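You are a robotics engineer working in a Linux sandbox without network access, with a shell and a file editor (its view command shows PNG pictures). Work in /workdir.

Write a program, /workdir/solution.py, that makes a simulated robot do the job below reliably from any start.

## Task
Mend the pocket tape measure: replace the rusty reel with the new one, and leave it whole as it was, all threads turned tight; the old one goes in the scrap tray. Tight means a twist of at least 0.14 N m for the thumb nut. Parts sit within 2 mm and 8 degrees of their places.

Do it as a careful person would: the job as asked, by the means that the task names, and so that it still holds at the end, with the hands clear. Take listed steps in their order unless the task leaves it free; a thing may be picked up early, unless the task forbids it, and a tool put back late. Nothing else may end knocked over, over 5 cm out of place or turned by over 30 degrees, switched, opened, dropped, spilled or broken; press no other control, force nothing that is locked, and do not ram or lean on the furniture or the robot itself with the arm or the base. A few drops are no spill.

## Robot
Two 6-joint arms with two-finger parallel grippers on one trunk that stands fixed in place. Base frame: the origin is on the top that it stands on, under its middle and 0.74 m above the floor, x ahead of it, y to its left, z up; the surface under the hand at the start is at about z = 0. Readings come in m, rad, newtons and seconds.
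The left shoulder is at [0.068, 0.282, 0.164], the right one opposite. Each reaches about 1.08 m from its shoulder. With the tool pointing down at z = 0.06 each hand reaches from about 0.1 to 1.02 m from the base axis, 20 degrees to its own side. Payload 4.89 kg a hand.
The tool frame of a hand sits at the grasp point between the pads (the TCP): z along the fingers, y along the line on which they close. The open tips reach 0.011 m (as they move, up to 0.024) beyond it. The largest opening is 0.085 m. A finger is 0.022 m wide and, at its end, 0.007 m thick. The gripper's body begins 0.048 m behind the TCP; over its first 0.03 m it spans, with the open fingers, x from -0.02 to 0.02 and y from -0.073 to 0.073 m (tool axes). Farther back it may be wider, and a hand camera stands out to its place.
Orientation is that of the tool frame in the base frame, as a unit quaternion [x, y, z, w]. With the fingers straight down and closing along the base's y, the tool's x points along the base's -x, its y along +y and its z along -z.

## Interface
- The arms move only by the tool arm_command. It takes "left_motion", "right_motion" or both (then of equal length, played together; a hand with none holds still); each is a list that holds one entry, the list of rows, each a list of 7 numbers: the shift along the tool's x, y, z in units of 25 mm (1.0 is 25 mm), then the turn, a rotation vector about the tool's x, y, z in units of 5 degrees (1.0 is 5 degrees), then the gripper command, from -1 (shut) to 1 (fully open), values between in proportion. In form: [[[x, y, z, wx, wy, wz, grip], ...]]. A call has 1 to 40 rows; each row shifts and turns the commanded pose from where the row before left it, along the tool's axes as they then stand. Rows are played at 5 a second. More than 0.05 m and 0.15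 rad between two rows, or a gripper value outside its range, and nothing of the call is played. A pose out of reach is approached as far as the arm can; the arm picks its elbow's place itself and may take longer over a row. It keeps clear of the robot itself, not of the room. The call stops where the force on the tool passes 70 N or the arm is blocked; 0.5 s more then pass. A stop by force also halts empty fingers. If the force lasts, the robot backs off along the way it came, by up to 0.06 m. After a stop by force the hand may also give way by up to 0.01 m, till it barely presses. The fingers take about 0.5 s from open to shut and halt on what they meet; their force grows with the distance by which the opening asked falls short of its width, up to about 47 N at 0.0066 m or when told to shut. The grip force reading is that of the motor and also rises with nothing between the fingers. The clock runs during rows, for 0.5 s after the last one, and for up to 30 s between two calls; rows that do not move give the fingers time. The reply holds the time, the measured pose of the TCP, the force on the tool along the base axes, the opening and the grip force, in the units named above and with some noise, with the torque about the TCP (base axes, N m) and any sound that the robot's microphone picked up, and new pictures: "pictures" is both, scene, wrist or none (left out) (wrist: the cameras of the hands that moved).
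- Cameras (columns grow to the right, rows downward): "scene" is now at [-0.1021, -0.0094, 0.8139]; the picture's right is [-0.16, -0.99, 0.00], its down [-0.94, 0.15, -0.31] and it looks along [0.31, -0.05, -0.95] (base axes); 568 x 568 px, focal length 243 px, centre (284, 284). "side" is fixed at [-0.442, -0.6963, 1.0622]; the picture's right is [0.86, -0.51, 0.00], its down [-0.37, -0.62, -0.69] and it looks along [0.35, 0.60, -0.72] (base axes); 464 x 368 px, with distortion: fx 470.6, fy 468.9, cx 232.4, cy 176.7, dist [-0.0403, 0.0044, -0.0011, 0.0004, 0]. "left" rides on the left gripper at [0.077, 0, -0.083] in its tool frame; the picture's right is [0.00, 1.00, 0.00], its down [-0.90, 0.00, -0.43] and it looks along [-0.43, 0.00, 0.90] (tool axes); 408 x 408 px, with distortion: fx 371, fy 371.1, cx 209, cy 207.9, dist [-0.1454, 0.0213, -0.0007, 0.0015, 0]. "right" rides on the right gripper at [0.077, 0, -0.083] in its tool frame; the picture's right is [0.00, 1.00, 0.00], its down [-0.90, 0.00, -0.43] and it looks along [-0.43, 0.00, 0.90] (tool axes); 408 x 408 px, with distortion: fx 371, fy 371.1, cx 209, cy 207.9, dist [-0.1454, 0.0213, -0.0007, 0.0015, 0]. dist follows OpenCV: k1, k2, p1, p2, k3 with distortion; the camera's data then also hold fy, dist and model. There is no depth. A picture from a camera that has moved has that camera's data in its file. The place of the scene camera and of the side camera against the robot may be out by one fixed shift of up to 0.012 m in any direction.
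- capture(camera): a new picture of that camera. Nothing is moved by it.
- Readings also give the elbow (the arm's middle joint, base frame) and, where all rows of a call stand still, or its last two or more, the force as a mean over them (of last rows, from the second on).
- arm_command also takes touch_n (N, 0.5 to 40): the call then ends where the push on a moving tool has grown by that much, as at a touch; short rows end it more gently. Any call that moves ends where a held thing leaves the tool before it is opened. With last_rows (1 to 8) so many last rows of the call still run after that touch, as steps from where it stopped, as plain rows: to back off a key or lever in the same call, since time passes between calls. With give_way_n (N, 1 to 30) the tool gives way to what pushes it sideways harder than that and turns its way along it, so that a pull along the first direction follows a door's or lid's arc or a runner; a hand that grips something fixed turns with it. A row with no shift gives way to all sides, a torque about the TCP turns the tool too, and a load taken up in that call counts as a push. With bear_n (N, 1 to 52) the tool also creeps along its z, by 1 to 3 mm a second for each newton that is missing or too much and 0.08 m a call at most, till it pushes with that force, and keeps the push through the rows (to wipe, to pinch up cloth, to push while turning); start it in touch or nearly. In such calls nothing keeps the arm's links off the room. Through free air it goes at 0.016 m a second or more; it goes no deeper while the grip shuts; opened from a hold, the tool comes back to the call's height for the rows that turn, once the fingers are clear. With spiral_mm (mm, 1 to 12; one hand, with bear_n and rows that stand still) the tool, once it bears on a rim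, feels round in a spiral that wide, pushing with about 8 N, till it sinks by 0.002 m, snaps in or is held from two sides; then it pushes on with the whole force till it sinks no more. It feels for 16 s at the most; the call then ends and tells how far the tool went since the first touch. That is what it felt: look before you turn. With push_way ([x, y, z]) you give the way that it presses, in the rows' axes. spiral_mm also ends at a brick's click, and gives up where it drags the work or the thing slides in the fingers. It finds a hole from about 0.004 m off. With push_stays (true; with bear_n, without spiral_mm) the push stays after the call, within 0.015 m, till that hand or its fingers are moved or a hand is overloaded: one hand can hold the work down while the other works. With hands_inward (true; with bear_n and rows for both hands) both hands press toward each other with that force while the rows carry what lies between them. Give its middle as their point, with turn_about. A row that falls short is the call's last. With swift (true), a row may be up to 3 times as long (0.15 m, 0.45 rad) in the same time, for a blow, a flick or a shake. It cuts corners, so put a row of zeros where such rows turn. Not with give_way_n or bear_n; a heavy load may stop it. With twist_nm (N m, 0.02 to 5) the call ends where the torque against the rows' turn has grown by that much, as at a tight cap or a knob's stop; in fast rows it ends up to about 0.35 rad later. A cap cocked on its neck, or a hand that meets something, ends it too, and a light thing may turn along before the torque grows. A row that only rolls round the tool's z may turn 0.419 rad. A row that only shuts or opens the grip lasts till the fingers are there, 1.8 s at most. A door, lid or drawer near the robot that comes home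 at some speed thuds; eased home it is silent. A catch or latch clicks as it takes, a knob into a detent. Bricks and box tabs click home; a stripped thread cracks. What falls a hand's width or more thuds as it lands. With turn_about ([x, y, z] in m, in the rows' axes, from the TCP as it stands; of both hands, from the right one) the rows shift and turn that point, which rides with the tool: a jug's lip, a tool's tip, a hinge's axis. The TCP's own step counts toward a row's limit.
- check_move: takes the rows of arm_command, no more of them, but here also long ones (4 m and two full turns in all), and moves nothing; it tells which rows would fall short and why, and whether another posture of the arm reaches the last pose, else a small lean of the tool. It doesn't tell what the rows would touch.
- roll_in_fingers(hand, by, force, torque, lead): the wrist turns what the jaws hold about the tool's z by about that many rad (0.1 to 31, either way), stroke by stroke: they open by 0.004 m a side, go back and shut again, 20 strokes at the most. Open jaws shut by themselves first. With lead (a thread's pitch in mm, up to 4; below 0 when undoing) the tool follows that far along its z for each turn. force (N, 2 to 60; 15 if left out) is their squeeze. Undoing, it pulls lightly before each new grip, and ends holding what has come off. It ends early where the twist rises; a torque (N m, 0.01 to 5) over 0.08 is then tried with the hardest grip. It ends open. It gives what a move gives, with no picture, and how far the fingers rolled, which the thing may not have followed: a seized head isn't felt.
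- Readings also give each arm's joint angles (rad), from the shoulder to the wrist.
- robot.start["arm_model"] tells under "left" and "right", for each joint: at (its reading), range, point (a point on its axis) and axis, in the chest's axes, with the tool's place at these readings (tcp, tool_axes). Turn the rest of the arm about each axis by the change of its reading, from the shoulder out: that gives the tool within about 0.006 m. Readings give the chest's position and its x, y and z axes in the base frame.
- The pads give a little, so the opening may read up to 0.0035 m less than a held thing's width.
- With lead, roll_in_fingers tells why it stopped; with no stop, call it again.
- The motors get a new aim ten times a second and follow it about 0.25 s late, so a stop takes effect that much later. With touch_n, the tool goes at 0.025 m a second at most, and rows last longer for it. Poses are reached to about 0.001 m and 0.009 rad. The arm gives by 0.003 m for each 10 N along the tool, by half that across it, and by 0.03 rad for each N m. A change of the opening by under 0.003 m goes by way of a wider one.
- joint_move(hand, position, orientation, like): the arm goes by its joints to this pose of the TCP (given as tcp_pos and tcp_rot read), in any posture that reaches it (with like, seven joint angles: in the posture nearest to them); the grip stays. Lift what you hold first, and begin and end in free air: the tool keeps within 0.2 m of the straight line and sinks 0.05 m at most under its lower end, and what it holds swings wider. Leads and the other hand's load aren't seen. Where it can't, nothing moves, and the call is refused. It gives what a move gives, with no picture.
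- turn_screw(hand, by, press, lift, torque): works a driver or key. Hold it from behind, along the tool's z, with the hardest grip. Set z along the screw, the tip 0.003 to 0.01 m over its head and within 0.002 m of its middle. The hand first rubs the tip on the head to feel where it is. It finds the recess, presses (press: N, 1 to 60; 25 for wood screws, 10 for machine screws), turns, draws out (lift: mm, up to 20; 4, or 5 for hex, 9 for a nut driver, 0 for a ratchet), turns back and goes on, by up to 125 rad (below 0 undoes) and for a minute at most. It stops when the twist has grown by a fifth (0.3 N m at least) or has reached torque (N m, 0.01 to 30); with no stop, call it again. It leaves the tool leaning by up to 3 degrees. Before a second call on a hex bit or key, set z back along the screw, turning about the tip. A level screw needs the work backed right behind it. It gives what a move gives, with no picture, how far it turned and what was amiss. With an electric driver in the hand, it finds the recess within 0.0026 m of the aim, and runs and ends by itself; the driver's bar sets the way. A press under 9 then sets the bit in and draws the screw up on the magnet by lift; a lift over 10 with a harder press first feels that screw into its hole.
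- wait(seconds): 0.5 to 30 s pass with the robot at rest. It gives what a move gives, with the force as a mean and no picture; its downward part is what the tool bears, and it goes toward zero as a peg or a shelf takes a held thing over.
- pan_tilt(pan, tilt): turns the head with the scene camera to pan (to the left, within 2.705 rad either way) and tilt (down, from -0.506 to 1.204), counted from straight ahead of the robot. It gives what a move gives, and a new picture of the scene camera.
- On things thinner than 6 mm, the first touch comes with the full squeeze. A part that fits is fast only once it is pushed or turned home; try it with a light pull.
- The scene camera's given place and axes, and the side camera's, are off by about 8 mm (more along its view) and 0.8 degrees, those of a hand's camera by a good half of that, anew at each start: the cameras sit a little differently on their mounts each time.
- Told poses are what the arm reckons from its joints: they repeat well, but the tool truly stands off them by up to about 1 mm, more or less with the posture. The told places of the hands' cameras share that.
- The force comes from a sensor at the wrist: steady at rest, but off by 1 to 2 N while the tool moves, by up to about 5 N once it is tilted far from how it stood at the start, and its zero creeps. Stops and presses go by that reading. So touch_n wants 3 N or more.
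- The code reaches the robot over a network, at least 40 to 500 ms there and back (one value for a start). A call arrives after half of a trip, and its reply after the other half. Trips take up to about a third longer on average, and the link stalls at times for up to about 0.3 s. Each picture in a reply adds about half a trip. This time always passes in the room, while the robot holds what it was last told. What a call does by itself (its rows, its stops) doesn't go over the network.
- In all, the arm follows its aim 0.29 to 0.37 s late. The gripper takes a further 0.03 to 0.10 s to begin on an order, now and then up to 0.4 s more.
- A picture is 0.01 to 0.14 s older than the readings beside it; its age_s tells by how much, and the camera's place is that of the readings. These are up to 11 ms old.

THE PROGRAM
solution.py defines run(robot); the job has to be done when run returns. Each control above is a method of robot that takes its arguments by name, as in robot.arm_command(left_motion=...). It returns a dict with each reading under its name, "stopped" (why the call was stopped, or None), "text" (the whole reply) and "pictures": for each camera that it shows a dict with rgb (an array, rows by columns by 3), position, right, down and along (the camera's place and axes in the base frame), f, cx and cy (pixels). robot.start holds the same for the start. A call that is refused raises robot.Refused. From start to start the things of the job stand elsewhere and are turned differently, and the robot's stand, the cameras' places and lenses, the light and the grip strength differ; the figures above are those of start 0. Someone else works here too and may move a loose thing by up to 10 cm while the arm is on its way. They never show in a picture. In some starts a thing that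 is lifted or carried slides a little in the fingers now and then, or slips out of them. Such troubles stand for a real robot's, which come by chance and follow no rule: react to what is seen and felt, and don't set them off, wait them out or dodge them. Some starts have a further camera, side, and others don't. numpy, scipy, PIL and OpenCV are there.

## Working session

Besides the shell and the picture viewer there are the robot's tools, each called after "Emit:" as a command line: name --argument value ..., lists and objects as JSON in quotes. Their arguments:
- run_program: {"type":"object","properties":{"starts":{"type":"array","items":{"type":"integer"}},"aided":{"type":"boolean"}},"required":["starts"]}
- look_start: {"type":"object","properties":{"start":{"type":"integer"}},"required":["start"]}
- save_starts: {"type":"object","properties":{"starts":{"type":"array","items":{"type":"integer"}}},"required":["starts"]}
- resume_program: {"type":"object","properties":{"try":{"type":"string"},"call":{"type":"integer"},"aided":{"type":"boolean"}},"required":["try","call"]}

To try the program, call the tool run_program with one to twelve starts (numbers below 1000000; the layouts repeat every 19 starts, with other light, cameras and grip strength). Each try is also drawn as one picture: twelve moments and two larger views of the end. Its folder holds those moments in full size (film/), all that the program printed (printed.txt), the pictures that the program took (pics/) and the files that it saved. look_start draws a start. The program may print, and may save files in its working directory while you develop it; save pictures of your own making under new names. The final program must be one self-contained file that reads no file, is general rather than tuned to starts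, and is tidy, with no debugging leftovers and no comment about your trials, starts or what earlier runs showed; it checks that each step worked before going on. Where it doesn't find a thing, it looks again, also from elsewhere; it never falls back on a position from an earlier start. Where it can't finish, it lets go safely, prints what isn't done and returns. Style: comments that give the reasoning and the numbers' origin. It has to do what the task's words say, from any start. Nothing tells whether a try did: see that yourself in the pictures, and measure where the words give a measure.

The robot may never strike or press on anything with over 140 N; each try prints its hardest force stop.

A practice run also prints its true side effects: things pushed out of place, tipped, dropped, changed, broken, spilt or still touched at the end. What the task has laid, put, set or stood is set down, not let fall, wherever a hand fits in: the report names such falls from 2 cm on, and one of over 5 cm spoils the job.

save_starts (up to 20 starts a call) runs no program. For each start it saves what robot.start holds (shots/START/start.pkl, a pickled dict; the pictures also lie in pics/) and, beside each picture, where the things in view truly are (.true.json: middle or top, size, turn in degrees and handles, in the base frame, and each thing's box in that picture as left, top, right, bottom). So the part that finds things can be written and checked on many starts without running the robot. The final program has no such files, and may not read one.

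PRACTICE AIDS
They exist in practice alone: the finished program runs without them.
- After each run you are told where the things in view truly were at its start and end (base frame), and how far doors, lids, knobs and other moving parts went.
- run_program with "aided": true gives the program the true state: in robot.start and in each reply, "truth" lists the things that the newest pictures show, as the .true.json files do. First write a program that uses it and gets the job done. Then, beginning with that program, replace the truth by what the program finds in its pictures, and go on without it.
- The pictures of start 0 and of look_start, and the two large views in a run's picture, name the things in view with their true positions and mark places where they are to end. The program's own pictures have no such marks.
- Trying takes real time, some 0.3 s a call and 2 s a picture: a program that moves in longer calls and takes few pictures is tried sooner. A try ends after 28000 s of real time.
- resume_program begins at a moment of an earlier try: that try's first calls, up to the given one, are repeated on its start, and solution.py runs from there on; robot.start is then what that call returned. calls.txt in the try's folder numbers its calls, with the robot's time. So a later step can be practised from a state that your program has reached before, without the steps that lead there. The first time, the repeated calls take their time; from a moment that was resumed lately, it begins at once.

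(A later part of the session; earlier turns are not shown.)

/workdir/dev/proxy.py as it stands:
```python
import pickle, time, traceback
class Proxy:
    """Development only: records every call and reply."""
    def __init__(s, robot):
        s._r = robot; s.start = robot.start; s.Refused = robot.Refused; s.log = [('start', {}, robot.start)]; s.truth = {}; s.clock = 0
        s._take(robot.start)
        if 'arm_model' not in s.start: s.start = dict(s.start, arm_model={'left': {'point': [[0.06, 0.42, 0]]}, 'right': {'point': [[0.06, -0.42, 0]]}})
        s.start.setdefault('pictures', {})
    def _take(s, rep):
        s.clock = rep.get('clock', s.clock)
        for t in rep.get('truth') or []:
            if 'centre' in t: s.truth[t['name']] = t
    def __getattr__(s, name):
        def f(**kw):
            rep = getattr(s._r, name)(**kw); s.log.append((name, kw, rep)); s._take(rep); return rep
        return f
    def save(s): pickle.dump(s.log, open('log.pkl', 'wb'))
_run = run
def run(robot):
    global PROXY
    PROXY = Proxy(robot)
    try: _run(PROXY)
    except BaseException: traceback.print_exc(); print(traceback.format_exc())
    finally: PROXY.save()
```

```bash
cd /workdir; cat src/a_head.py src/b_arm.py
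```

```text
"""Replace the rusty reel of a pocket tape measure."""
from dataclasses import dataclass

import cv2
import numpy as np
from scipy.ndimage import map_coordinates
from scipy.optimize import least_squares
from scipy.spatial.transform import Rotation

UP = np.array([0.0, 0.0, 1.0])
rad = np.radians


class Trouble(Exception):
    """A step did not work. The caller may try it again or give up."""


def wrap(angle):
    return (angle + np.pi) % (2 * np.pi) - np.pi


def unit(angle):
    return np.stack([np.cos(angle), np.sin(angle), np.zeros_like(angle)], -1)


def spin(angle):
    return Rotation.from_rotvec(angle * UP).as_matrix()


def pose(xy, z, yaw, lean=0.0, bank=0.0):
    """A state of a hand: its TCP, and fingers down with the camera's side (tool x) toward yaw.

    lean tips the hand to the camera's side, bank to that of a finger (tool y). The yaw is not wrapped,
    so that it also tells on which side of its range the last joint stands.
    """
    return np.array([xy[0], xy[1], z, yaw, lean, bank], float)


def tool_axes(states):
    return Rotation.from_euler("ZYX", states[..., 3:] + [0, 0, np.pi]).as_matrix()


def raised(states, by):
    return states + [0, 0, by, 0, 0, 0]


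# --------------------------------------------------------------------------------------
# The arms.
# --------------------------------------------------------------------------------------

# Link lengths and offsets, read from robot.start["arm_model"].
SHOULDER_Z, UPPER_ARM, FOREARM = 0.164, 0.425, 0.392
UPPER_OFFSET, WRIST_OFFSET, WRIST_1, WRIST_2, WRIST_TO_TCP = 0.138, 0.134, 0.127, 0.1, 0.242
PAN_LIMIT, ROLL_LIMIT, ELBOW_LIMITS = 2.32, 2.92, (0.3, 2.8)     # a little inside the joints' ranges
NEAREST_WRIST = 0.22                            # nearer to its base the first joint has to race
FULL_OPENING = 0.085
GIVE = 0.0003                                   # m for each N along the tool

# The camera mast as capsules (end, end, radius with a margin), measured in the scene pictures:
# the leaning pole, the round foot and the two long edges of the plate between them.
MAST = [((0, 0, 0.11), (-0.12, 0, 0.8), 0.026), ((0, 0, 0), (0, 0, 0.02), 0.056),
        ((0.058, 0.013, 0.1), (-0.1, 0.013, 0.1), 0.014),
        ((0.058, -0.013, 0.1), (-0.1, -0.013, 0.1), 0.014)]
# check_move refuses poses that bring links closer than about these distances.
OWN_MARGIN, OTHER_MARGIN = 0.031, 0.023
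# The leaflet leans back from its foot: half its width, half its depth and its height.
LEAFLET = np.array([0.21, 0.0965, 0.265])
LEAFLET_MARGIN = 0.02
TRAVEL_Z = 0.34                                 # fingertips pass over the leaflet
FAR_X = 0.42                                    # a wrist stays well short of the wall
HOVER_Z = 0.075                                 # fingertips pass over everything else


def tip_reach(width):
    """How far the fingertips stand out beyond the TCP: they advance on an arc as they shut."""
    return 0.0247 - 0.0137 * (width / FULL_OPENING) ** 2.4


def segment_distance(points, a, b):
    along = b - a
    t = ((points - a) * along).sum(-1) / ((along * along).sum(-1) + 1e-12)
    return np.linalg.norm(points - a - np.clip(t, 0, 1)[..., None] * along, axis=-1)


def leaflet_distance(points, pose):
    """Distance from the wedge that the leaflet fills. Its y axis points away from its face."""
    x, y, z = np.moveaxis((points - [pose[0], pose[1], 0]) @ spin(pose[2]), -1, 0)
    half_width, half_depth, height = LEAFLET
    slope = np.arctan2(height, 2 * half_depth - 0.01)
    face = z * np.cos(slope) - (y + half_depth) * np.sin(slope)
    return np.max([face, abs(x) - half_width, y - half_depth, z - height], 0)


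class Hand:
    """One arm: where it is, what it may touch, and how it gets somewhere."""

    def __init__(self, robot, name, readings):
        self.robot, self.name, self.readings = robot, name, readings
        self.side = 1 if name == "left" else -1
        self.base = np.array(robot.start["arm_model"][name]["point"][0][:2])
        self.other = None
        self.fixtures = list(MAST)
        self.leaflet = None
        self.camera_fix = np.zeros(6)   # how the camera truly sits on its mount
        self.calibration = 0.0          # what that knowledge is worth
        self.load = 0.0                 # radius of what is carried
        self.opening = self.width       # the opening last asked for
        self.aim, self.aim_axes = self.position, self.axes

    # ---- readings
    def reading(self, key):
        return np.array(self.readings[f"{self.name}_{key}"], float)

    @property
    def position(self):
        return self.reading("tcp_pos")

    @property
    def axes(self):
        return Rotation.from_quat(self.reading("tcp_rot")).as_matrix()

    @property
    def width(self):
        return float(self.reading("width"))

    @property
    def push(self):
        return self.reading("wrist_force")[2]

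    def unwrapped_yaw(self, axes):
        joints = self.reading("joint angles")
        near = np.pi + self.side * (joints[6] - joints[0])
        return near + wrap(np.arctan2(axes[1, 0], axes[0, 0]) - near)

    @property
    def state(self):
        """The commanded state."""
        x, y, z = self.aim_axes[2]
        return pose(self.aim, self.aim[2], self.unwrapped_yaw(self.aim_axes), -np.arcsin(x), np.arctan2(-y, -z))

    def at_height(self, z):
        return pose(self.aim, z, *self.state[3:])

    # ---- geometry
    def pan(self, wrist_xy):
        reach = np.asarray(wrist_xy)[..., :2] - self.base
        sideways = np.arcsin(np.minimum(WRIST_OFFSET / np.linalg.norm(reach, axis=-1), 1))
        return np.arctan2(reach[..., 1], reach[..., 0]) + self.side * sideways

    def yaws(self, xy, step=rad(5)):
        """All yaws that the last joint allows above xy."""
        return self.pan(xy) + np.pi + np.arange(-ROLL_LIMIT + 0.03, ROLL_LIMIT, step)

    def in_range(self, yaws, wrist_xy):
        """These yaws, shifted by whole turns to where the last joint is nearest to its middle."""
        middle = self.pan(wrist_xy) + np.pi
        return middle + wrap(yaws - middle)

    def links(self, states, width):
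        """The arm as capsules (end, end, radius) in the elbow-up posture, and its room within joint limits."""
        tcp, axes = states[:, :3], tool_axes(states)
        wrist3 = tcp - WRIST_TO_TCP * axes[..., 2]
        pan = self.pan(wrist3)
        out = unit(pan)
        inward = self.side * np.cross(out, UP)
        fifth_axis = self.side * np.cross(inward, axes[..., 2])
        wrist2 = wrist3 - WRIST_2 * fifth_axis / np.linalg.norm(fifth_axis, axis=1)[:, None]
        upright_roll = states[:, 3] - np.pi - pan
        roll = np.arctan2(-(fifth_axis * axes[..., 1]).sum(1), -(fifth_axis * axes[..., 0]).sum(1))
        roll = upright_roll + wrap(roll - upright_roll)
        wrist1 = wrist2 - WRIST_1 * inward
        shoulder = np.r_[self.base, SHOULDER_Z] + 0 * tcp
        ahead, above = ((wrist1 - shoulder) * out).sum(1), wrist1[:, 2] - SHOULDER_Z
        cosine = (ahead ** 2 + above ** 2 - UPPER_ARM ** 2 - FOREARM ** 2) / (2 * UPPER_ARM * FOREARM)
        bend = np.arccos(np.clip(cosine, -1, 1))
        lift = np.arctan2(ahead, above) - np.arctan2(FOREARM * np.sin(bend), UPPER_ARM + FOREARM * np.cos(bend))
        elbow = shoulder + UPPER_ARM * (np.sin(lift)[:, None] * out + np.cos(lift)[:, None] * UP)

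        def tool(*point):
            return tcp + axes @ np.array(point)

        pad, knuckle = width / 2 + 0.005, 0.037 + width / 7
        capsules = [
            (shoulder - SHOULDER_Z * UP, shoulder - 0.12 * UP, 0.076),
            (shoulder - 0.1 * UP, shoulder + 0.02 * UP, 0.06),
            (shoulder + 0.04 * inward, shoulder + 0.158 * inward, 0.06),
            (shoulder + UPPER_OFFSET * inward, elbow + UPPER_OFFSET * inward, 0.052),
            (elbow + 0.02 * inward, elbow + 0.15 * inward, 0.057),
            (elbow, wrist1, 0.04),
            (wrist1 - 0.02 * inward, wrist2, 0.042),
            (1.2 * wrist2 - 0.2 * wrist3, wrist3, 0.042),
            (tool(0, 0, -0.262), tool(0, 0, -0.115), 0.04),
            (tool(0, -0.03, -0.095), tool(0, 0.03, -0.095), 0.028),
            (tool(0, -knuckle, -0.064), tool(0, knuckle, -0.064), 0.022),
            (tool(0.04, 0, -0.12), tool(0.082, 0, -0.095), 0.022),
            (tool(0, pad, 0.01), tool(0, knuckle, -0.055), 0.013),
            (tool(0, -pad, 0.01), tool(0, -knuckle, -0.055), 0.013)]
        if self.load:
            capsules.append((tool(0, 0, 0.024), tool(0, 0, 0.024), self.load))
        # Joint limits count as 0.2 m for each radian.
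        angles = [PAN_LIMIT - abs(pan), ROLL_LIMIT - abs(roll), bend - ELBOW_LIMITS[0], ELBOW_LIMITS[1] - bend]
        radius = np.linalg.norm(wrist3[:, :2] - self.base, axis=1)
        return capsules, np.minimum(0.2 * np.min(angles, 0), radius - NEAREST_WRIST)

    def clearance(self, states, width=None, other_states=None, meeting=False):
        """Room to spare (m, margins deducted) at each state; below zero it must not be used.

        Where the hands are meeting on purpose, the other gripper does not count.
        """
        states = np.atleast_2d(states)
        capsules, joint_room = self.links(states, self.width if width is None else width)
        centres, radii = [], []
        for a, b, r in capsules[2:]:
            count = int(np.linalg.norm(b[0] - a[0]) / max(0.9 * r, 0.015)) + 2
            centres.append(a[:, None] + np.linspace(0, 1, count)[:, None] * (b - a)[:, None])
            radii.append(np.full(count, r))
        first_wrist = sum(map(len, radii[:4]))
        centres, radii = np.concatenate(centres, 1), np.concatenate(radii)

        other, _ = self.other.links(np.atleast_2d(self.other.state if other_states is None else other_states),
                                    FULL_OPENING)
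        other = [(a[:, None], b[:, None], r + OTHER_MARGIN) for a, b, r in (other[:8] if meeting else other)]
        room = [(segment_distance(centres, np.array(a), np.array(b)) - radii - r).min(1)
                for a, b, r in self.fixtures + other]
        for a, b, r in capsules[:4]:
            gap = segment_distance(centres[:, first_wrist:], a[:, None], b[:, None]) - radii[first_wrist:]
            room.append(gap.min(1) - r - OWN_MARGIN)
        if self.leaflet is not None:
            room.append((leaflet_distance(centres, self.leaflet) - radii).min(1) - LEAFLET_MARGIN)
        # Toward the other arm the robot's own check takes the gripper's body for a wide ball.
        body = (states[:, :3] - 0.1 * tool_axes(states)[..., 2])[:, None]
        room += [segment_distance(body, a, b)[:, 0] - r - 0.064 for a, b, r in other[:5]]
        return np.min(room + [joint_room], 0)

    def column_clearance(self, states, width):
        """For each state, the least clearance on the way down to it, with the other arm parked."""
        states = np.atleast_2d(states)
        columns = np.concatenate([raised(states, above) for above in (0, 0.022, 0.045)])
        return self.clearance(columns, width, self.other.park_state()).reshape(3, -1).min(0)

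    # ---- planning
    def plan(self, goal, floor):
        """Waypoints to goal that keep clear and stay above floor (two random trees, then shortcuts)."""
        start, scale = self.state, np.array([1, 1, 1, 0.1, 0.25, 0.25])
        width = max(self.width, self.opening)
        # An end that is a little too close to something must still be left or reached.
        need = min(0, *self.clearance([start, goal], width)) - 0.001

        def free(a, b):
            count = int(np.linalg.norm((b - a) * scale) / 0.012) + 2
            return self.clearance(np.linspace(a, b, count), width).min() >= need

        if free(start, goal):
            return [goal]
        random = np.random.default_rng(0)
        trees = [[[start]], [[goal]]]           # each node is kept as its path from the root
        for turn in range(1500):
            spread = 0.05 + turn / 1000
            low, high = np.minimum(start, goal), np.maximum(start, goal)
            sample = random.uniform(low - spread / scale, high + spread / scale)
            # The room is only known to be empty over the table, short of the wall.
            sample[0] = np.clip(sample[0], min(low[0], -0.1), max(high[0], FAR_X))
            sample[1] = np.clip(sample[1], -0.95, 0.95)
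            sample[2] = np.clip(sample[2], floor, max(high[2], floor + turn / 1000))
            sample[4:] = np.clip(sample[4:], low[4:], high[4:])
            joined = []
            for tree in trees:
                path = min(tree, key=lambda p: np.linalg.norm((p[-1] - sample) * scale))
                if self.clearance(sample, width)[0] >= need and free(path[-1], sample):
                    tree.append(path + [sample])
                    joined.append(path)
            if len(joined) == 2:
                path = joined[0] + [sample] + joined[1][::-1]
                short, at = [], 0
                while at < len(path) - 1:
                    at = next(k for k in range(len(path) - 1, at, -1) if k == at + 1 or free(path[at], path[k]))
                    short.append(path[at])
                return short
        raise Trouble(f"no clear way for the {self.name} hand")

    # ---- moving
    def row(self, shift=(0, 0, 0), turn=(0, 0, 0)):
        """One row for a shift in the base frame and a turn about the tool's axes; the aim follows it."""
        row = np.r_[self.aim_axes.T @ np.array(shift, float) / 0.025, np.degrees(turn) / 5,
                    np.clip(2 * self.opening / FULL_OPENING - 1, -1, 1)]
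        self.aim = self.aim + shift
        self.aim_axes = self.aim_axes @ Rotation.from_rotvec(turn).as_matrix()
        return row.tolist()

    def line(self, goal, step=0.045):
        """Rows straight to a state, within the limits of 0.05 m and 0.15 rad a row."""
        change = np.asarray(goal, float) - self.state
        count = int(max(np.linalg.norm(change[:3]) / step, np.linalg.norm(change[3:]) / 0.135)) + 1
        rows = []
        for state in np.linspace(self.state, goal, count + 1)[1:]:
            turn = Rotation.from_matrix(self.aim_axes.T @ tool_axes(state)).as_rotvec()
            rows.append(self.row(state[:3] - self.aim, turn))
        return rows

    def roll(self, angle, step=0.41):
        """Rows that turn the upright hand about the vertical (counter-clockwise from above)."""
        count = int(abs(angle) / step) + 1
        return [self.row(turn=(0, 0, -angle / count)) for _ in range(count)]

    def wiggle(self, radius):
        """Rows that spiral out to radius and back in, swinging 1 degree for each mm out of step with that."""
        count = np.arange(37.0)
        swell = radius * np.sin(np.pi * count / count[-1])
        shifts, turns = swell[:, None] * unit(count), rad(1000 * swell) * np.sin(0.62 * count)
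        return [self.row(shift, (0, 0, turn)) for shift, turn in zip(np.diff(shifts, axis=0), np.diff(turns))]

    def still(self, count=1):
        return [self.row() for _ in range(count)]

    def run(self, rows, **options):
        """Play rows, 40 to a call, and keep the aim true. Returns why it stopped, or None."""
        stopped = None
        try:
            for first in range(0, len(rows), 40):
                reply = self.robot.arm_command(**{self.name + "_motion": [rows[first:first + 40]]}, **options)
                self.readings.update(reply)
                stopped = reply["stopped"]
                if stopped:
                    break
        except self.robot.Refused as refusal:
            stopped = f"refused: {refusal}"
        if stopped and ("touch_n" not in options or "measured one" in stopped):
            self.aim, self.aim_axes = self.position, self.axes
        elif stopped or "bear_n" in options:
            self.aim = np.r_[self.aim[:2], self.position[2] - GIVE * max(self.push, 0)]
        return stopped

    def trust_readings(self, part):
        """In free air the true aim is near the measured pose; this keeps small errors from adding up."""
        self.aim = self.aim + part * (self.position - self.aim)
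        turn = Rotation.from_matrix(self.aim_axes.T @ self.axes).as_rotvec()
        self.aim_axes = self.aim_axes @ Rotation.from_rotvec(part * turn).as_matrix()

    def travel(self, goal, floor=HOVER_Z):
        """Go to a state by a clear way that stays above floor, rising to it first."""
        floor = min(floor, goal[2])
        for _ in range(3):
            rows = self.line(self.at_height(floor), 0.02) if self.state[2] < floor - 0.002 else []
            for waypoint in self.plan(goal, floor):
                rows += self.line(waypoint, 0.025 if self.load else 0.045)
            stopped = self.run(rows + self.still())
            arrived = not stopped and np.linalg.norm(self.position - goal[:3]) < 0.004
            self.trust_readings(0.5 if arrived else 1)
            if self.load and not self.holding:
                raise Trouble(f"the {self.name} hand lost its load")
            if arrived:
                return
        raise Trouble(f"the {self.name} hand did not arrive ({stopped})")

    def rise(self, z, step=0.02):
        if self.state[2] < z:
            self.run(self.line(self.at_height(z), step))

    def feel_down(self, slow_from, lowest, force=3.0):
        """Sink until something is touched, and say whether it was.

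        A stop takes 0.3 s, so from slow_from on the hand creeps, which keeps the push under 10 N.
        """
        for z, step, limit in ((slow_from, 0.005, force + 2), (lowest, 0.0012, force)):
            if self.state[2] > z + 0.0005 and self.run(self.line(self.at_height(z), step) + self.still(), touch_n=limit):
                return True
        return self.push > force

    def twist_at_rest(self, readings=1):
        """The torque about the vertical. Straight after a move it still holds what the friction lets go of."""
        twists = []
        for _ in range(readings):
            self.readings.update(self.robot.wait(seconds=0.5))
            twists.append(self.reading("moment")[2])
        return float(np.mean(twists))

    def unload(self):
        """Take back what the arm has given, so that it does not spring down as the fingers open."""
        if self.push > 2:
            self.run(self.line(self.at_height(self.position[2]), 0.004))

    def fingers(self, opening):
        """A lone row for the grip lasts until the fingers are there."""
        self.opening = opening
        self.run(self.still())

    @property
    def holding(self):
        return self.opening == 0 and self.width > 0.002

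    def park_state(self):
        """Swung out and back with the upper arm upright, which frees all the table between the arms."""
        pan = self.side * rad(130)
        xy = self.base + (0.43 * unit(pan) + WRIST_OFFSET * self.side * np.cross(unit(pan), UP))[:2]
        return pose(xy, 0.5, pan + np.pi)

    def to_gate(self):
        """To the state over the work from which the arm swings out, high above anything on the table."""
        xy = (0.28, self.side * 0.18)
        self.travel(pose(xy, TRAVEL_Z + 0.02, self.pan(xy) + np.pi),
                    TRAVEL_Z if self.state[2] > TRAVEL_Z - 0.01 else HOVER_Z)

    def park(self):
        if self.state[2] < TRAVEL_Z - 0.01:
            self.to_gate()
        self.travel(self.park_state(), TRAVEL_Z)


def make_hands(robot):
    readings = dict(robot.start)
    left, right = Hand(robot, "left", readings), Hand(robot, "right", readings)
    left.other, right.other = right, left
    for name, picture in robot.start["pictures"].items():
        if name not in ("left", "right"):
            for hand in (left, right):
                hand.fixtures.append((picture["position"], picture["position"], 0.07))
    return left, right
```

```bash
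cd /workdir; cat src/c_vision.py; cat dev/trace.py; cat build.sh
```

```text
# --------------------------------------------------------------------------------------
# Seeing. A place is (x, y, z of the foot, yaw, tilt about x, tilt about y). A part's frame
# has its origin on the post's axis and x along the tape's tail. Sizes are measured in
# rectified pictures of the hand cameras.
# --------------------------------------------------------------------------------------

X, Y, Z, YAW, TILT_X, TILT_Y = range(6)

POST_TOP, CASE_FLOOR, CASE_RIM, CASE_LIP = 0.034, 0.003, 0.011, 0.0133
COVER_HEIGHT, REEL_HEIGHT, NUT_HEIGHT = 0.014, 0.018, 0.011
NUT_SEAT = CASE_RIM + COVER_HEIGHT
TRAY_FLOOR, TRAY_RIM = 0.004, 0.026
# Case and cover: a round of 20 degree facets that runs out into a square corner.
SHELL = np.r_[0.0287 * unit(rad(np.arange(30.0, 271, 20)))[:, :2], [[0.0307, -0.0287], [0.0307, 0.0035]]]
TAIL = np.array([[0.016, -0.0234], [0.034, -0.0234], [0.034, -0.0218], [0.016, -0.0218]])


def circle(radius, count=48):
    normals = unit(np.linspace(0, 2 * np.pi, count, endpoint=False))
    return radius * normals, normals


def polygon(corners, spacing=0.003):
    """Points along a counter-clockwise outline, away from its corners, with outward normals."""
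    corners = np.c_[corners, np.zeros(len(corners))]
    points, normals = [], []
    for a, b in zip(corners, np.roll(corners, -1, 0)):
        length = np.linalg.norm(b - a)
        for t in np.linspace(0, 1, int(length / spacing) + 2)[1:-1]:
            points.append(a + t * (b - a))
            normals.append(np.cross(b - a, UP) / length)
    return np.array(points), np.array(normals)


def inside(outline, wall=0.0):
    """The outline moved in by wall, and seen as the edge of a hole."""
    points, normals = outline
    return points - wall * normals, -normals


def at_heights(points, *heights):
    return np.concatenate([points + z * UP for z in heights])


def corner_of(outline):
    return outline[0][np.linalg.norm(outline[0], axis=1) > 0.032]


@dataclass
class Look:
    """How a part shows from above."""
    top: float      # the height over its foot at which the rings are laid
    rings: list     # (colour, inner radius, outer radius, wanted there or not): these find it
    marks: tuple    # (colour, points) that lie off its round body: these tell its yaw
    edges: list     # (outline, low z, high z, shade that falls across it): these measure it

    @property
    def radius(self):
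        return max(outer for _, _, outer, wanted in self.rings if wanted)


def cover_look(foot):
    top = foot + COVER_HEIGHT
    return Look(top, [("label", 0.0145, 0.021, True), ("dark", 0.0245, 0.0275, True)],
                ("black", at_heights(corner_of(inside(polygon(SHELL), 0.002)), top)),
                [(circle(0.0232, 72), top, top, "bright"), (polygon(SHELL), top - 0.0039, top, "cool")])


TAIL_MARKS = at_heights(polygon(TAIL, 0.002)[0], 0.006, 0.01, 0.015)
CASE_MARKS = ("yellow", at_heights(corner_of(inside(polygon(SHELL), 0.0015)), 0.008, CASE_RIM))
CASE_EDGE = (polygon(SHELL), 0.0018, 0.0113, "orange")
REEL_TOP = CASE_FLOOR + REEL_HEIGHT
HUB = circle(0.0143)
NEW_RINGS = [("yellow", 0.016, 0.021, True), ("pale", 0.006, 0.009, True), ("pale", 0.009, 0.0125, True)]
RUSTY_RINGS = [("rust", 0.016, 0.021, True), ("grey", 0.006, 0.012, True)]

COVER, CLOSED_CASE = cover_look(0), cover_look(CASE_RIM)
NEW_REEL = Look(REEL_HEIGHT, NEW_RINGS, ("yellow", TAIL_MARKS),
                [(HUB, REEL_HEIGHT, REEL_HEIGHT, "blue"), (circle(0.0225), 0.0024, 0.0167, "orange"),
                 (polygon(TAIL, 0.001), 0.0034, 0.0163, "orange")])
RUSTY_REEL = Look(REEL_HEIGHT, RUSTY_RINGS, ("rust", TAIL_MARKS),
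                  [(inside(HUB), REEL_HEIGHT, REEL_HEIGHT, "reddish")])
EMPTY_CASE = Look(0.008, [("yellow", 0.0245, 0.0285, True), ("black", 0.008, 0.018, True)], CASE_MARKS,
                  [(inside(polygon(SHELL), 0.003), CASE_FLOOR, CASE_LIP, "orange"), CASE_EDGE])
RUSTY_IN_CASE = Look(REEL_TOP, RUSTY_RINGS, CASE_MARKS, [(inside(HUB), REEL_TOP, REEL_TOP, "reddish"), CASE_EDGE])
NEW_IN_CASE = Look(REEL_TOP, NEW_RINGS, CASE_MARKS, [(HUB, REEL_TOP, REEL_TOP, "blue"), CASE_EDGE])
NUT = Look(NUT_HEIGHT, [("grey", 0.004, 0.009, True), ("bare", 0.019, 0.025, True)], None,
           [(circle(0.0096), NUT_HEIGHT, NUT_HEIGHT, "steel dull"),
            (inside(circle(0.003, 20)), NUT_HEIGHT, NUT_HEIGHT, "steel")])
SCRAP_TRAY = Look(0.015, [("red", 0.03, 0.06, True), ("red", 0.06, 0.075, True), ("red", 0.095, 0.11, False)],
                  None, [])


def ramp(value, none, full):
    return np.clip((value - none) / (full - none), 0, 1)


def table_colour(rgb):
    """The commonest colour near that of the wood; dividing by it cancels light and colour cast."""
    pixels = rgb[::4, ::4].reshape(-1, 3)
    hues, hue = np.log(pixels[:, :2] / pixels[:, 1:]), np.array([0.21, 0.37])
    colour = np.array([135.0, 110.0, 76.0])
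    for reach in (0.15, 0.1, 0.07, 0.07):
        near = np.linalg.norm(hues - hue, axis=1) < reach
        if near.mean() > 0.03:
            hue, colour = np.median(hues[near], 0), np.median(pixels[near], 0)
    return colour


class View:
    """One picture of a hand's camera."""

    def __init__(self, hand, picture=None):
        self.hand = hand
        self.picture = picture or hand.robot.capture(camera=hand.name)["pictures"][hand.name]
        self.tcp, self.tool = hand.position, hand.axes
        rgb = cv2.GaussianBlur(self.picture["rgb"].astype(np.float32), (0, 0), 0.8) + 4
        wood = table_colour(rgb)
        r, g, b = np.moveaxis(rgb / wood.astype(np.float32), -1, 0)
        # Against the wood at 0: yellow and orange 0.45 to 0.8, anything colourless -0.3 to -0.5.
        yellowness = 1 - b / g
        # Against the wood at 0: orange 0.13, rust 0.25, the red tray 0.6.
        redness = 1 - g / r
        yellow = ramp(yellowness, 0.25, 0.45) * ramp(redness, 0.45, 0.35)
        glare = ramp(r, 1.1, 1.35) * ramp(yellowness, -0.2, 0) * ramp(redness, 0.45, 0.35)
        self.maps = {
            "yellow": yellow,
            "label": np.maximum(yellow, glare),
            "rust": ramp(redness, 0.12, 0.2) * ramp(redness, 0.5, 0.4) * ramp(yellowness, 0.4, 0.3),
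            "red": ramp(redness, 0.35, 0.48),
            "grey": ramp(yellowness, -0.08, -0.22) * ramp(redness, 0.15, 0.05),
            "dark": ramp(r, 0.85, 0.45),
            "black": ramp(r, 0.85, 0.55) * ramp(yellowness, 0.1, -0.15),
            "pale": ramp(r, 0.8, 1.1) * ramp(yellowness, 0.1, -0.15),
            "bare": ramp(abs(yellowness - 0.04), 0.26, 0.18) * ramp(abs(redness - 0.02), 0.16, 0.11),
            # Edges are measured in plain sums of channels, which blur does not shift.
            "orange": r - b, "blue": b / 2, "reddish": 3 * (r - g), "cool": b - r * wood[0] / wood[2],
            "steel": 2 * b - r, "bright": r, "dull": -r,
            "seen": np.ones_like(r)}
        width = hand.width
        for side in (-1, 1):
            self.hide(self.tcp + np.array([[x, side * y, z] for x in (-0.0125, 0.0125) for y, z in (
                (width / 2 - 0.001, tip_reach(width) + 0.001), (width / 2 + 0.01, tip_reach(width) + 0.001),
                (width / 2 - 0.001, -0.02), (width / 2 + 0.03, -0.02))]) @ self.tool.T)

    def frame(self, fix=None):
        """The camera's place and axes, corrected by a shift and a turn in its own axes."""
        fix = self.hand.camera_fix if fix is None else fix
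        told = np.array([self.picture[axis] for axis in ("right", "down", "along")]).T
        return self.picture["position"] + told @ fix[:3], told @ Rotation.from_rotvec(fix[3:]).as_matrix()

    def project(self, points, fix=None):
        origin, axes = self.frame(fix)
        x, y, depth = np.moveaxis((points - origin) @ axes, -1, 0)
        depth = np.maximum(depth, 1e-4)
        x, y = x / depth, y / depth
        k1, k2, p1, p2, k3 = self.picture.get("dist", np.zeros(5))
        r2 = np.minimum(x * x + y * y, 1)       # the lens model only holds inside the picture
        radial = 1 + r2 * (k1 + r2 * (k2 + r2 * k3))
        xy, xx, yy = np.clip([x * y, x * x, y * y], -1, 1)
        x, y = x * radial + 2 * p1 * xy + p2 * (r2 + 2 * xx), y * radial + 2 * p2 * xy + p1 * (r2 + 2 * yy)
        f = self.picture["f"]
        return np.stack([f * x + self.picture["cx"], self.picture.get("fy", f) * y + self.picture["cy"]], -1)

    def hide(self, points):
        """Take what a solid with these corners covers as not seen."""
        hull = cv2.convexHull(np.clip(self.project(points), -5000, 5000).astype(np.int32))
        cv2.fillConvexPoly(self.maps["seen"], hull, 0)

    def read(self, name, pixels):
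        return map_coordinates(self.maps[name], [pixels[..., 1], pixels[..., 0]], order=1)

    def sample(self, name, points):
        pixels = self.project(points)
        return self.read(name, pixels) * self.read("seen", pixels)


def to_base(points, place):
    return points @ (Rotation.from_rotvec([place[TILT_X], place[TILT_Y], 0]).as_matrix() @ spin(place[YAW])).T + place[:3]


def ground(centre, half, cell, z=0.0):
    steps = np.arange(-half, half + cell / 2, cell)
    x, y = np.meshgrid(centre[0] + steps, centre[1] + steps, indexing="ij")
    return np.stack([x, y, np.full_like(x, z)], -1)


def ring_kernel(inner, outer, cell):
    radius = np.linalg.norm(ground((0, 0), cell * np.ceil(outer / cell), cell), axis=-1)
    kernel = ((radius >= inner) & (radius <= outer)).astype(np.float32)
    return kernel / kernel.sum()


def detect(views, look, foot, centre, half, taken=()):
    """The likeliest place of a part within half of centre, and its score (0 to 1).

    Only what truly lies at that height falls on the same spot in all views.
    """
    cell, rim = max(0.001, half / 300), max(ring[2] for ring in look.rings)
    grid = ground(centre, half + rim, cell, foot + look.top)
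    total, shown, table = 0, 0, 0
    for view in views:
        pixels = view.project(grid)
        score = seen = view.read("seen", pixels)
        for colour, inner, outer, wanted in look.rings:
            share = cv2.filter2D(view.read(colour, pixels) * seen, -1, ring_kernel(inner, outer, cell))
            score = score * (share if wanted else 1 - share)
        total, shown = total + score, shown + seen
        table = np.maximum(table, view.read("bare", pixels) * seen)
    score = total / np.maximum(shown, 1) * (abs(grid[..., :2] - centre[:2]).max(-1) <= half)
    if half > 0.2:      # a wide search also sees the floor, where no wood of the table is near
        score *= ramp(cv2.filter2D(table, -1, ring_kernel(0.05, 0.12, cell)), 0.1, 0.3)
    for other in taken:
        score[np.linalg.norm(grid[..., :2] - other[:2], axis=-1) < 0.03] = 0
    best = grid.reshape(-1, 3)[score.argmax()]
    peak = (score >= 0.9 * score.max()) & (np.linalg.norm(grid - best, axis=-1) < 0.02)
    return np.r_[grid[peak].mean(0)[:2], foot, 0, 0, 0], float(score.max())


def find_yaw(views, look, place):
    yaws = rad(np.arange(0.0, 360, 2))
    colour, marks = look.marks
    points = np.array([marks @ spin(yaw).T for yaw in yaws]) + place[:3]
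    score = sum(view.sample(colour, points).mean(1) for view in views)
    peak = (score >= 0.85 * score.max()) & (abs(wrap(yaws - yaws[score.argmax()])) < 0.3)
    return np.angle(np.exp(1j * yaws[peak]).sum())


def match_edges(view, look, place, fix, reach):
    """For the points of a part's silhouettes: where the picture has an edge within reach (pixels)."""
    eye = view.frame(fix)[0]
    offsets = np.arange(-reach - 0.5, reach + 0.6, 0.25)
    matches = []
    for (points, normals), low, high, shades in look.edges:
        outward = normals @ spin(place[YAW]).T
        # A wall that faces the camera ends at its foot, one that faces away at its top.
        facing = ((eye - to_base(points, place)) * outward).sum(1) > 0
        points = points + np.where(facing, low, high)[:, None] * UP
        spots = to_base(points, place)
        pixels = view.project(spots, fix)
        tangent = view.project(spots + 0.001 * np.cross(UP, outward), fix) - pixels
        across = tangent[:, ::-1] * [-1, 1] / np.linalg.norm(tangent, axis=1)[:, None]
        across *= np.sign(((view.project(spots + 0.001 * outward, fix) - pixels) * across).sum(1))[:, None]
        line = pixels[:, None] + offsets[:, None] * across[:, None]
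        fall = np.max([view.read(shade, line - 0.5 * across[:, None]) - view.read(shade, line + 0.5 * across[:, None])
                       for shade in shades.split()], 0)
        best = fall.argmax(1)
        near = np.maximum(fall - 0.75 * fall.max(1)[:, None], 1e-9) * (abs(offsets - offsets[best, None]) < 1.5)
        found = pixels + across * ((near @ offsets) / near.sum(1))[:, None]
        weight = ramp(fall.max(1), 0.02, 0.1) * (abs(offsets[best]) <= reach)
        seen = view.read("seen", line).min(1) > 0.99
        matches.append([values[seen] for values in (points, found, across, weight)])
    return [np.concatenate(values) for values in zip(*matches)]


def fit(views, look, place, free, reaches=(6, 3, 2), with_camera=False):
    """Move the part's edges onto those in the views. Returns its place and the share that agree.

    with_camera also finds the camera's place on its mount, and keeps it.
    """
    free = list(free) + (list(range(6, 12)) if with_camera else [])
    values = np.r_[place, views[0].hand.camera_fix]
    # Lengths in m and angles in rad that would be no surprise; they only hold what the edges leave open.
    usual = np.array([0.02, 0.02, 0.02, 0.5, 0.5, 0.5, 0.008, 0.008, 0.012, 0.01, 0.01, 0.01])[free]
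    first = np.r_[place, np.zeros(6)][free]

    def misses(trial):
        values[free] = trial
        return np.concatenate([((view.project(to_base(points, values), values[6:]) - found) * across).sum(1)
                               for view, (points, found, across, _) in zip(views, matches)])

    for reach in reaches:
        matches = [match_edges(view, look, values, values[6:], reach) for view in views]
        weights = np.concatenate([match[3] for match in matches])
        if weights.sum() < 10:
            return place, 0.0
        result = least_squares(lambda trial: np.r_[misses(trial) * weights, (trial - first) / usual],
                               values[free], loss="cauchy", f_scale=reach / 5, x_scale=usual)
        agree = float(((abs(misses(result.x)) < 0.9) * weights).mean())
    if with_camera:
        views[0].hand.camera_fix = values[6:].copy()
    return values[:6].copy(), agree


def measure(views, look, place, free=(X, Y, YAW)):
    """From a rough place to a fine one."""
    if look.marks is None:
        return fit(views, look, place, [axis for axis in free if axis != YAW])
    place = place.copy()
    for _ in range(2):
        place[YAW] = find_yaw(views, look, place)
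        place, agree = fit(views, look, place, free)
    return place, agree


def calibrate(views, look, place):
    """Find how the camera sits on its mount from several views of one part at a known height."""
    hand = views[0].hand
    before, hand.camera_fix = hand.camera_fix, np.zeros(6)
    main_edge = Look(look.top, look.rings, look.marks, look.edges[:1])
    place = place.copy()
    place[YAW] = find_yaw(views, look, place) if look.marks else 0
    place, _ = fit(views, main_edge, place, (X, Y), (20, 12, 8, 5, 3), with_camera=True)
    place, _ = measure(views, look, place)
    place, agree = fit(views, look, place, (X, Y, YAW), (3, 2), with_camera=True)
    if agree < 0.45:
        hand.camera_fix = before
    return agree >= 0.45


def share(views, colour, points):
    """How much of what is seen of these points has that colour."""
    return (sum(view.sample(colour, points).sum() for view in views)
            / (sum(view.sample("seen", points).sum() for view in views) + 1e-6))


def disc(place, inner, outer, z=0.0):
    points = ground(place, outer, 0.002, z).reshape(-1, 3)
    radius = np.linalg.norm(points[:, :2] - place[:2], axis=1)
    return points[(radius >= inner) & (radius <= outer)]


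def around(look, place):
    """Points just outside a part."""
    return disc(place, look.radius + 0.005, look.radius + 0.015)


def floor_under(views, look, place):
    """The height of what a part lies on: the table or a tray, told by the colour around it."""
    points = around(look, place)
    in_tray = share(views, "grey", points) + share(views, "red", points) > share(views, "bare", points)
    return TRAY_FLOOR if in_tray else 0.0


def nut_shows(view, place):
    """The side of the nut that faces the camera is black; without it the label shows there."""
    points, normals = circle(0.0098)
    toward = view.frame()[0] - place[:3]
    facing = normals @ toward > 0.6 * np.linalg.norm(toward[:2])
    return share([view], "dark", at_heights(points[facing], NUT_SEAT + 0.007, NUT_SEAT + 0.009) + place[:3]) > 0.4


def leaflet_corners(leaflet):
    half_width, half_depth, height = LEAFLET + 0.005
    return to_base(np.array([[x, y, z] for x in (-half_width, half_width) for y, z in (
        (-half_depth, 0), (half_depth, 0), (half_depth, height))]), np.r_[leaflet[:2], 0, leaflet[2], 0, 0])


def find_leaflet(views):
    """The leaflet's foot is a straight step from wood to paper, with printed paper rising behind it.

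    Its sloping sides show steps too, but those do not fall on one line of the table in all views.
    """
    half_width, half_depth, height = LEAFLET
    cell = 0.004
    grid = ground((0, 0), 0.552, cell)
    maps = [np.stack([view.sample(name, grid) for view in views], -1).astype(np.float32)
            for name in ("blue", "bare", "seen")]
    face = np.array([[x, (2 * t - 1) * half_depth, t * height]
                     for x in np.linspace(-0.2, 0.2, 21) for t in np.linspace(0.05, 0.6, 12)])
    middle, best = (len(grid) - 1) / 2, (0.15, None)
    for yaw in rad(np.arange(-180.0, 180, 1.5)):
        # Rows of the turned maps run along the leaflet's x, columns along its y.
        turn = cv2.getRotationMatrix2D((middle, middle), -np.degrees(yaw), 1)
        blue, bare, known = (cv2.warpAffine(image, turn, image.shape[:2]) for image in maps)
        step = ramp(np.roll(blue, -2, 1) - np.roll(blue, 1, 1), 0.03, 0.2) * np.roll(bare, 3, 1)
        votes = (step - 0.4) * (np.roll(known, -2, 1) * np.roll(known, 1, 1) > 0.99)
        votes = cv2.blur(votes.sum(-1).astype(np.float32), (1, int(2 * half_width / cell)))
        row, column = np.unravel_index(votes.argmax(), votes.shape)
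        place = np.r_[spin(yaw) @ [(row - middle) * cell, (column - middle) * cell + half_depth, 0], yaw, 0, 0]
        paper, ink = (share(views, colour, to_base(face, place)) for colour in ("pale", "dark"))
        score = votes.max() * ramp(paper, 0.15, 0.4) * ramp(ink, 0.03, 0.15) * ramp(paper + ink, 0.5, 0.8)
        if score > best[0]:
            best = (score, place[[X, Y, YAW]])
    return best[1]



# ---- development tracing
np.set_printoptions(precision=1, suppress=True, linewidth=220)
TRUE = {'tape measure': 'tape measure case', 'cover': 'tape measure cover'}
def _tp(name):
    t = PROXY.truth.get(TRUE.get(name, name))
    if not t: return None
    y = rad(t['yaw']); off = {'reel': [.0078, -.0031], 'measure': [.0013, 0], 'cover': [.0013, 0]}.get(name.split()[-1], [0, 0])
    return np.r_[np.array(t['centre'][:2]) - spin(y)[:2, :2] @ off, t['foot_top_z'][0], y, rad(t['tilt'])]
def _fm(p): return '(%.1f %.1f %.1f y%.1f)' % (*(np.array(p[:3]) * 1000), np.degrees(wrap(p[3])))
def _err(name, p):
    t = _tp(name)
    return '' if t is None or p is None else ' err' + _fm(p[:4] - t[:4]) + (' tilt%.0f' % np.degrees(t[4]) if t[4] else '')
def _say(*a): print('[%d #%d]' % (PROXY.clock, len(PROXY.log) - 1), *a)
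LOOKS = {id(v): k for k, v in list(globals().items()) if isinstance(v, Look)}
_fits = []
def _wrap(cls, name, after, before=None):
    f = getattr(cls, name)
    def g(self, *a, **k):
        if before: before(self, *a, **k)
        r = f(self, *a, **k)
        if after: after(self, r, *a, **k)
        return r
    setattr(cls, name, g)
_fit = fit
def fit(views, look, place, *a, **k):
    r = _fit(views, look, place, *a, **k); _fits.append((LOOKS.get(id(look)), r)); return r
def _ag(look): return next(('%.2f' % r[1] for n, r in _fits[::-1] if n == LOOKS[id(look)]), '-')
_wrap(Bench, 'close_look', lambda s, r, p, t: (not _quiet or not r) and _say('see' if r else 'MISS', p.name, LOOKS[id(p.look)], _fm(p.place), _ag(p.look), _err(p.name, p.place)))
_wrap(Bench, 'locate_tray', lambda s, r: _say('tray', _fm(s.tray.place), _err('scrap tray', s.tray.place)))
_wrap(Bench, 'calibrate', lambda s, r, *a: r and _say('calib', s.hand.name, '%.3f' % s.hand.calibration, s.hand.camera_fix * 1000, '%.2f' % _fits[-1][1][1] if _fits else ''))
_wrap(Bench, 'use', None, lambda s, h: h is not s.hand and _say('use', h.name))
_wrap(Job, 'begin', lambda s, r: _say('leaflet', s.hand.leaflet if s.hand.leaflet is None else _fm(np.insert(s.hand.leaflet, 2, 0)) + _err('pocket tape measure leaflet', np.insert(s.hand.leaflet, 2, 0)), [_err(p.name, p.place)[:16] if p.place is not None else None for p in (s.new, s.case, s.tray)]))
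_wrap(Bench, 'take', lambda s, r, p, st: _say('take', p.name, 'w%.1f' % (s.hand.width * 1000), 'lean%.0f' % np.degrees(st[4]) if abs(st[4]) > .01 else '', _fm(s.held_at), '%.2f' % _fits[-1][1][1], _err(p.name, s.held_place())))
_wrap(Bench, 'view_past_load', lambda s, r, st: _say('held', r[1], _fm(s.held_at), '%.2f' % _fits[-1][1][1], 'fit', _err(s.held.name, _fits[-1][1][0])))
_wrap(Bench, 'let_go', None, lambda s: _say('let go', s.held.name, _fm(s.held_place()), 'F', s.hand.reading('wrist_force'), 'case', _ag(s.case.look), _err('tape measure', s.case.place)))
_wrap(Job, 'touch_nut', lambda s, r: _say('nut top %.1f' % (r * 1000)))
_st = []
def _rel():
    T = PROXY.truth
    return '%d' % ((T['thumb nut']['yaw'] - T['tape measure case']['yaw'] + 180) % 360 - 180) if 'thumb nut' in T and 'tape measure case' in T else '?'
_wrap(Job, 'stroke', lambda s, r, w: _st.append('%d+%d:%s' % (*np.degrees(r), _rel())), lambda s, w: _quiet.append(1))
_wrap(Job, 'stroke', lambda s, r, w: _quiet.clear())
_wrap(Job, 'tighten', None, lambda s, st: _say('stance', st.turner.name, 'toward %.0f bank %.0f room %.0f' % (*np.degrees([wrap(st.toward), st.pin[5]]), st.room * 1000)))
_wrap(Job, 'pin_case', lambda s, r, h, p: _say('pinned', (h.position - p[:3]) * 1000, h.reading('wrist_force'), 'turner', s.hand.reading('wrist_force')))
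def _wr(s, r, y):
    out = []
    for n, kw, rep in PROXY.log[_n[0]:]:
        out.append(('w' if n == 'wait' else '') + '%d' % round(rep[s.hand.name + '_moment'][2] * 100) + ('/%.0f' % (rep[s.hand.name + '_width'] * 1000) if n != 'wait' else ''))
    _say('wrench', r, ' '.join(out), s.hand.reading('wrist_force'), s.hand.other.reading('wrist_force'))
_wrap(Job, 'wrench', _wr, lambda s, *a: _n.__setitem__(0, len(PROXY.log)))
_wrap(Job, 'put_back', None, lambda s: _say('rel', _rel()))
_quiet = []
_say0 = _say
def _say(*a):
    if _st: print('   strokes', ' '.join(_st)); _st.clear()
    _say0(*a)
_wrap(Job, 'make_safe', None, lambda s: (s.held or s.hand.opening == 0 or s.hand.state[2] < .07) and _say('make safe', s.hand.position * 1000, s.hand.reading('wrist_force'), 'w%.1f' % (s.hand.width * 1000), s.hand.readings['stopped']))
_wrap(Job, 'lower_to_seat', lambda s, r, st, o: _say('seated after %d calls, gap %.1f' % (len(PROXY.log) - _n[0], (s.hand.position[2] - st[2]) * 1000)), lambda s, *a: _n.__setitem__(0, len(PROXY.log)))
_n = [0]

_print = print
def print(*a):
    _print(*a, file=open('trace.txt', 'a'))
    if str(a[0]).startswith(('Trouble', 'Not done', 'The tape', 'Traceback')): _print(*a)
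#!/bin/bash
# ./build.sh [dev]: join the sources into solution.py
cd /workdir
cat src/a_head.py src/b_arm.py src/c_vision.py src/d_job.py > solution.py
[ "$1" = dev ] && cat dev/trace.py dev/proxy.py >> solution.py
python3 -c "import ast;ast.parse(open('solution.py').read());exec(open('solution.py').read())"
```

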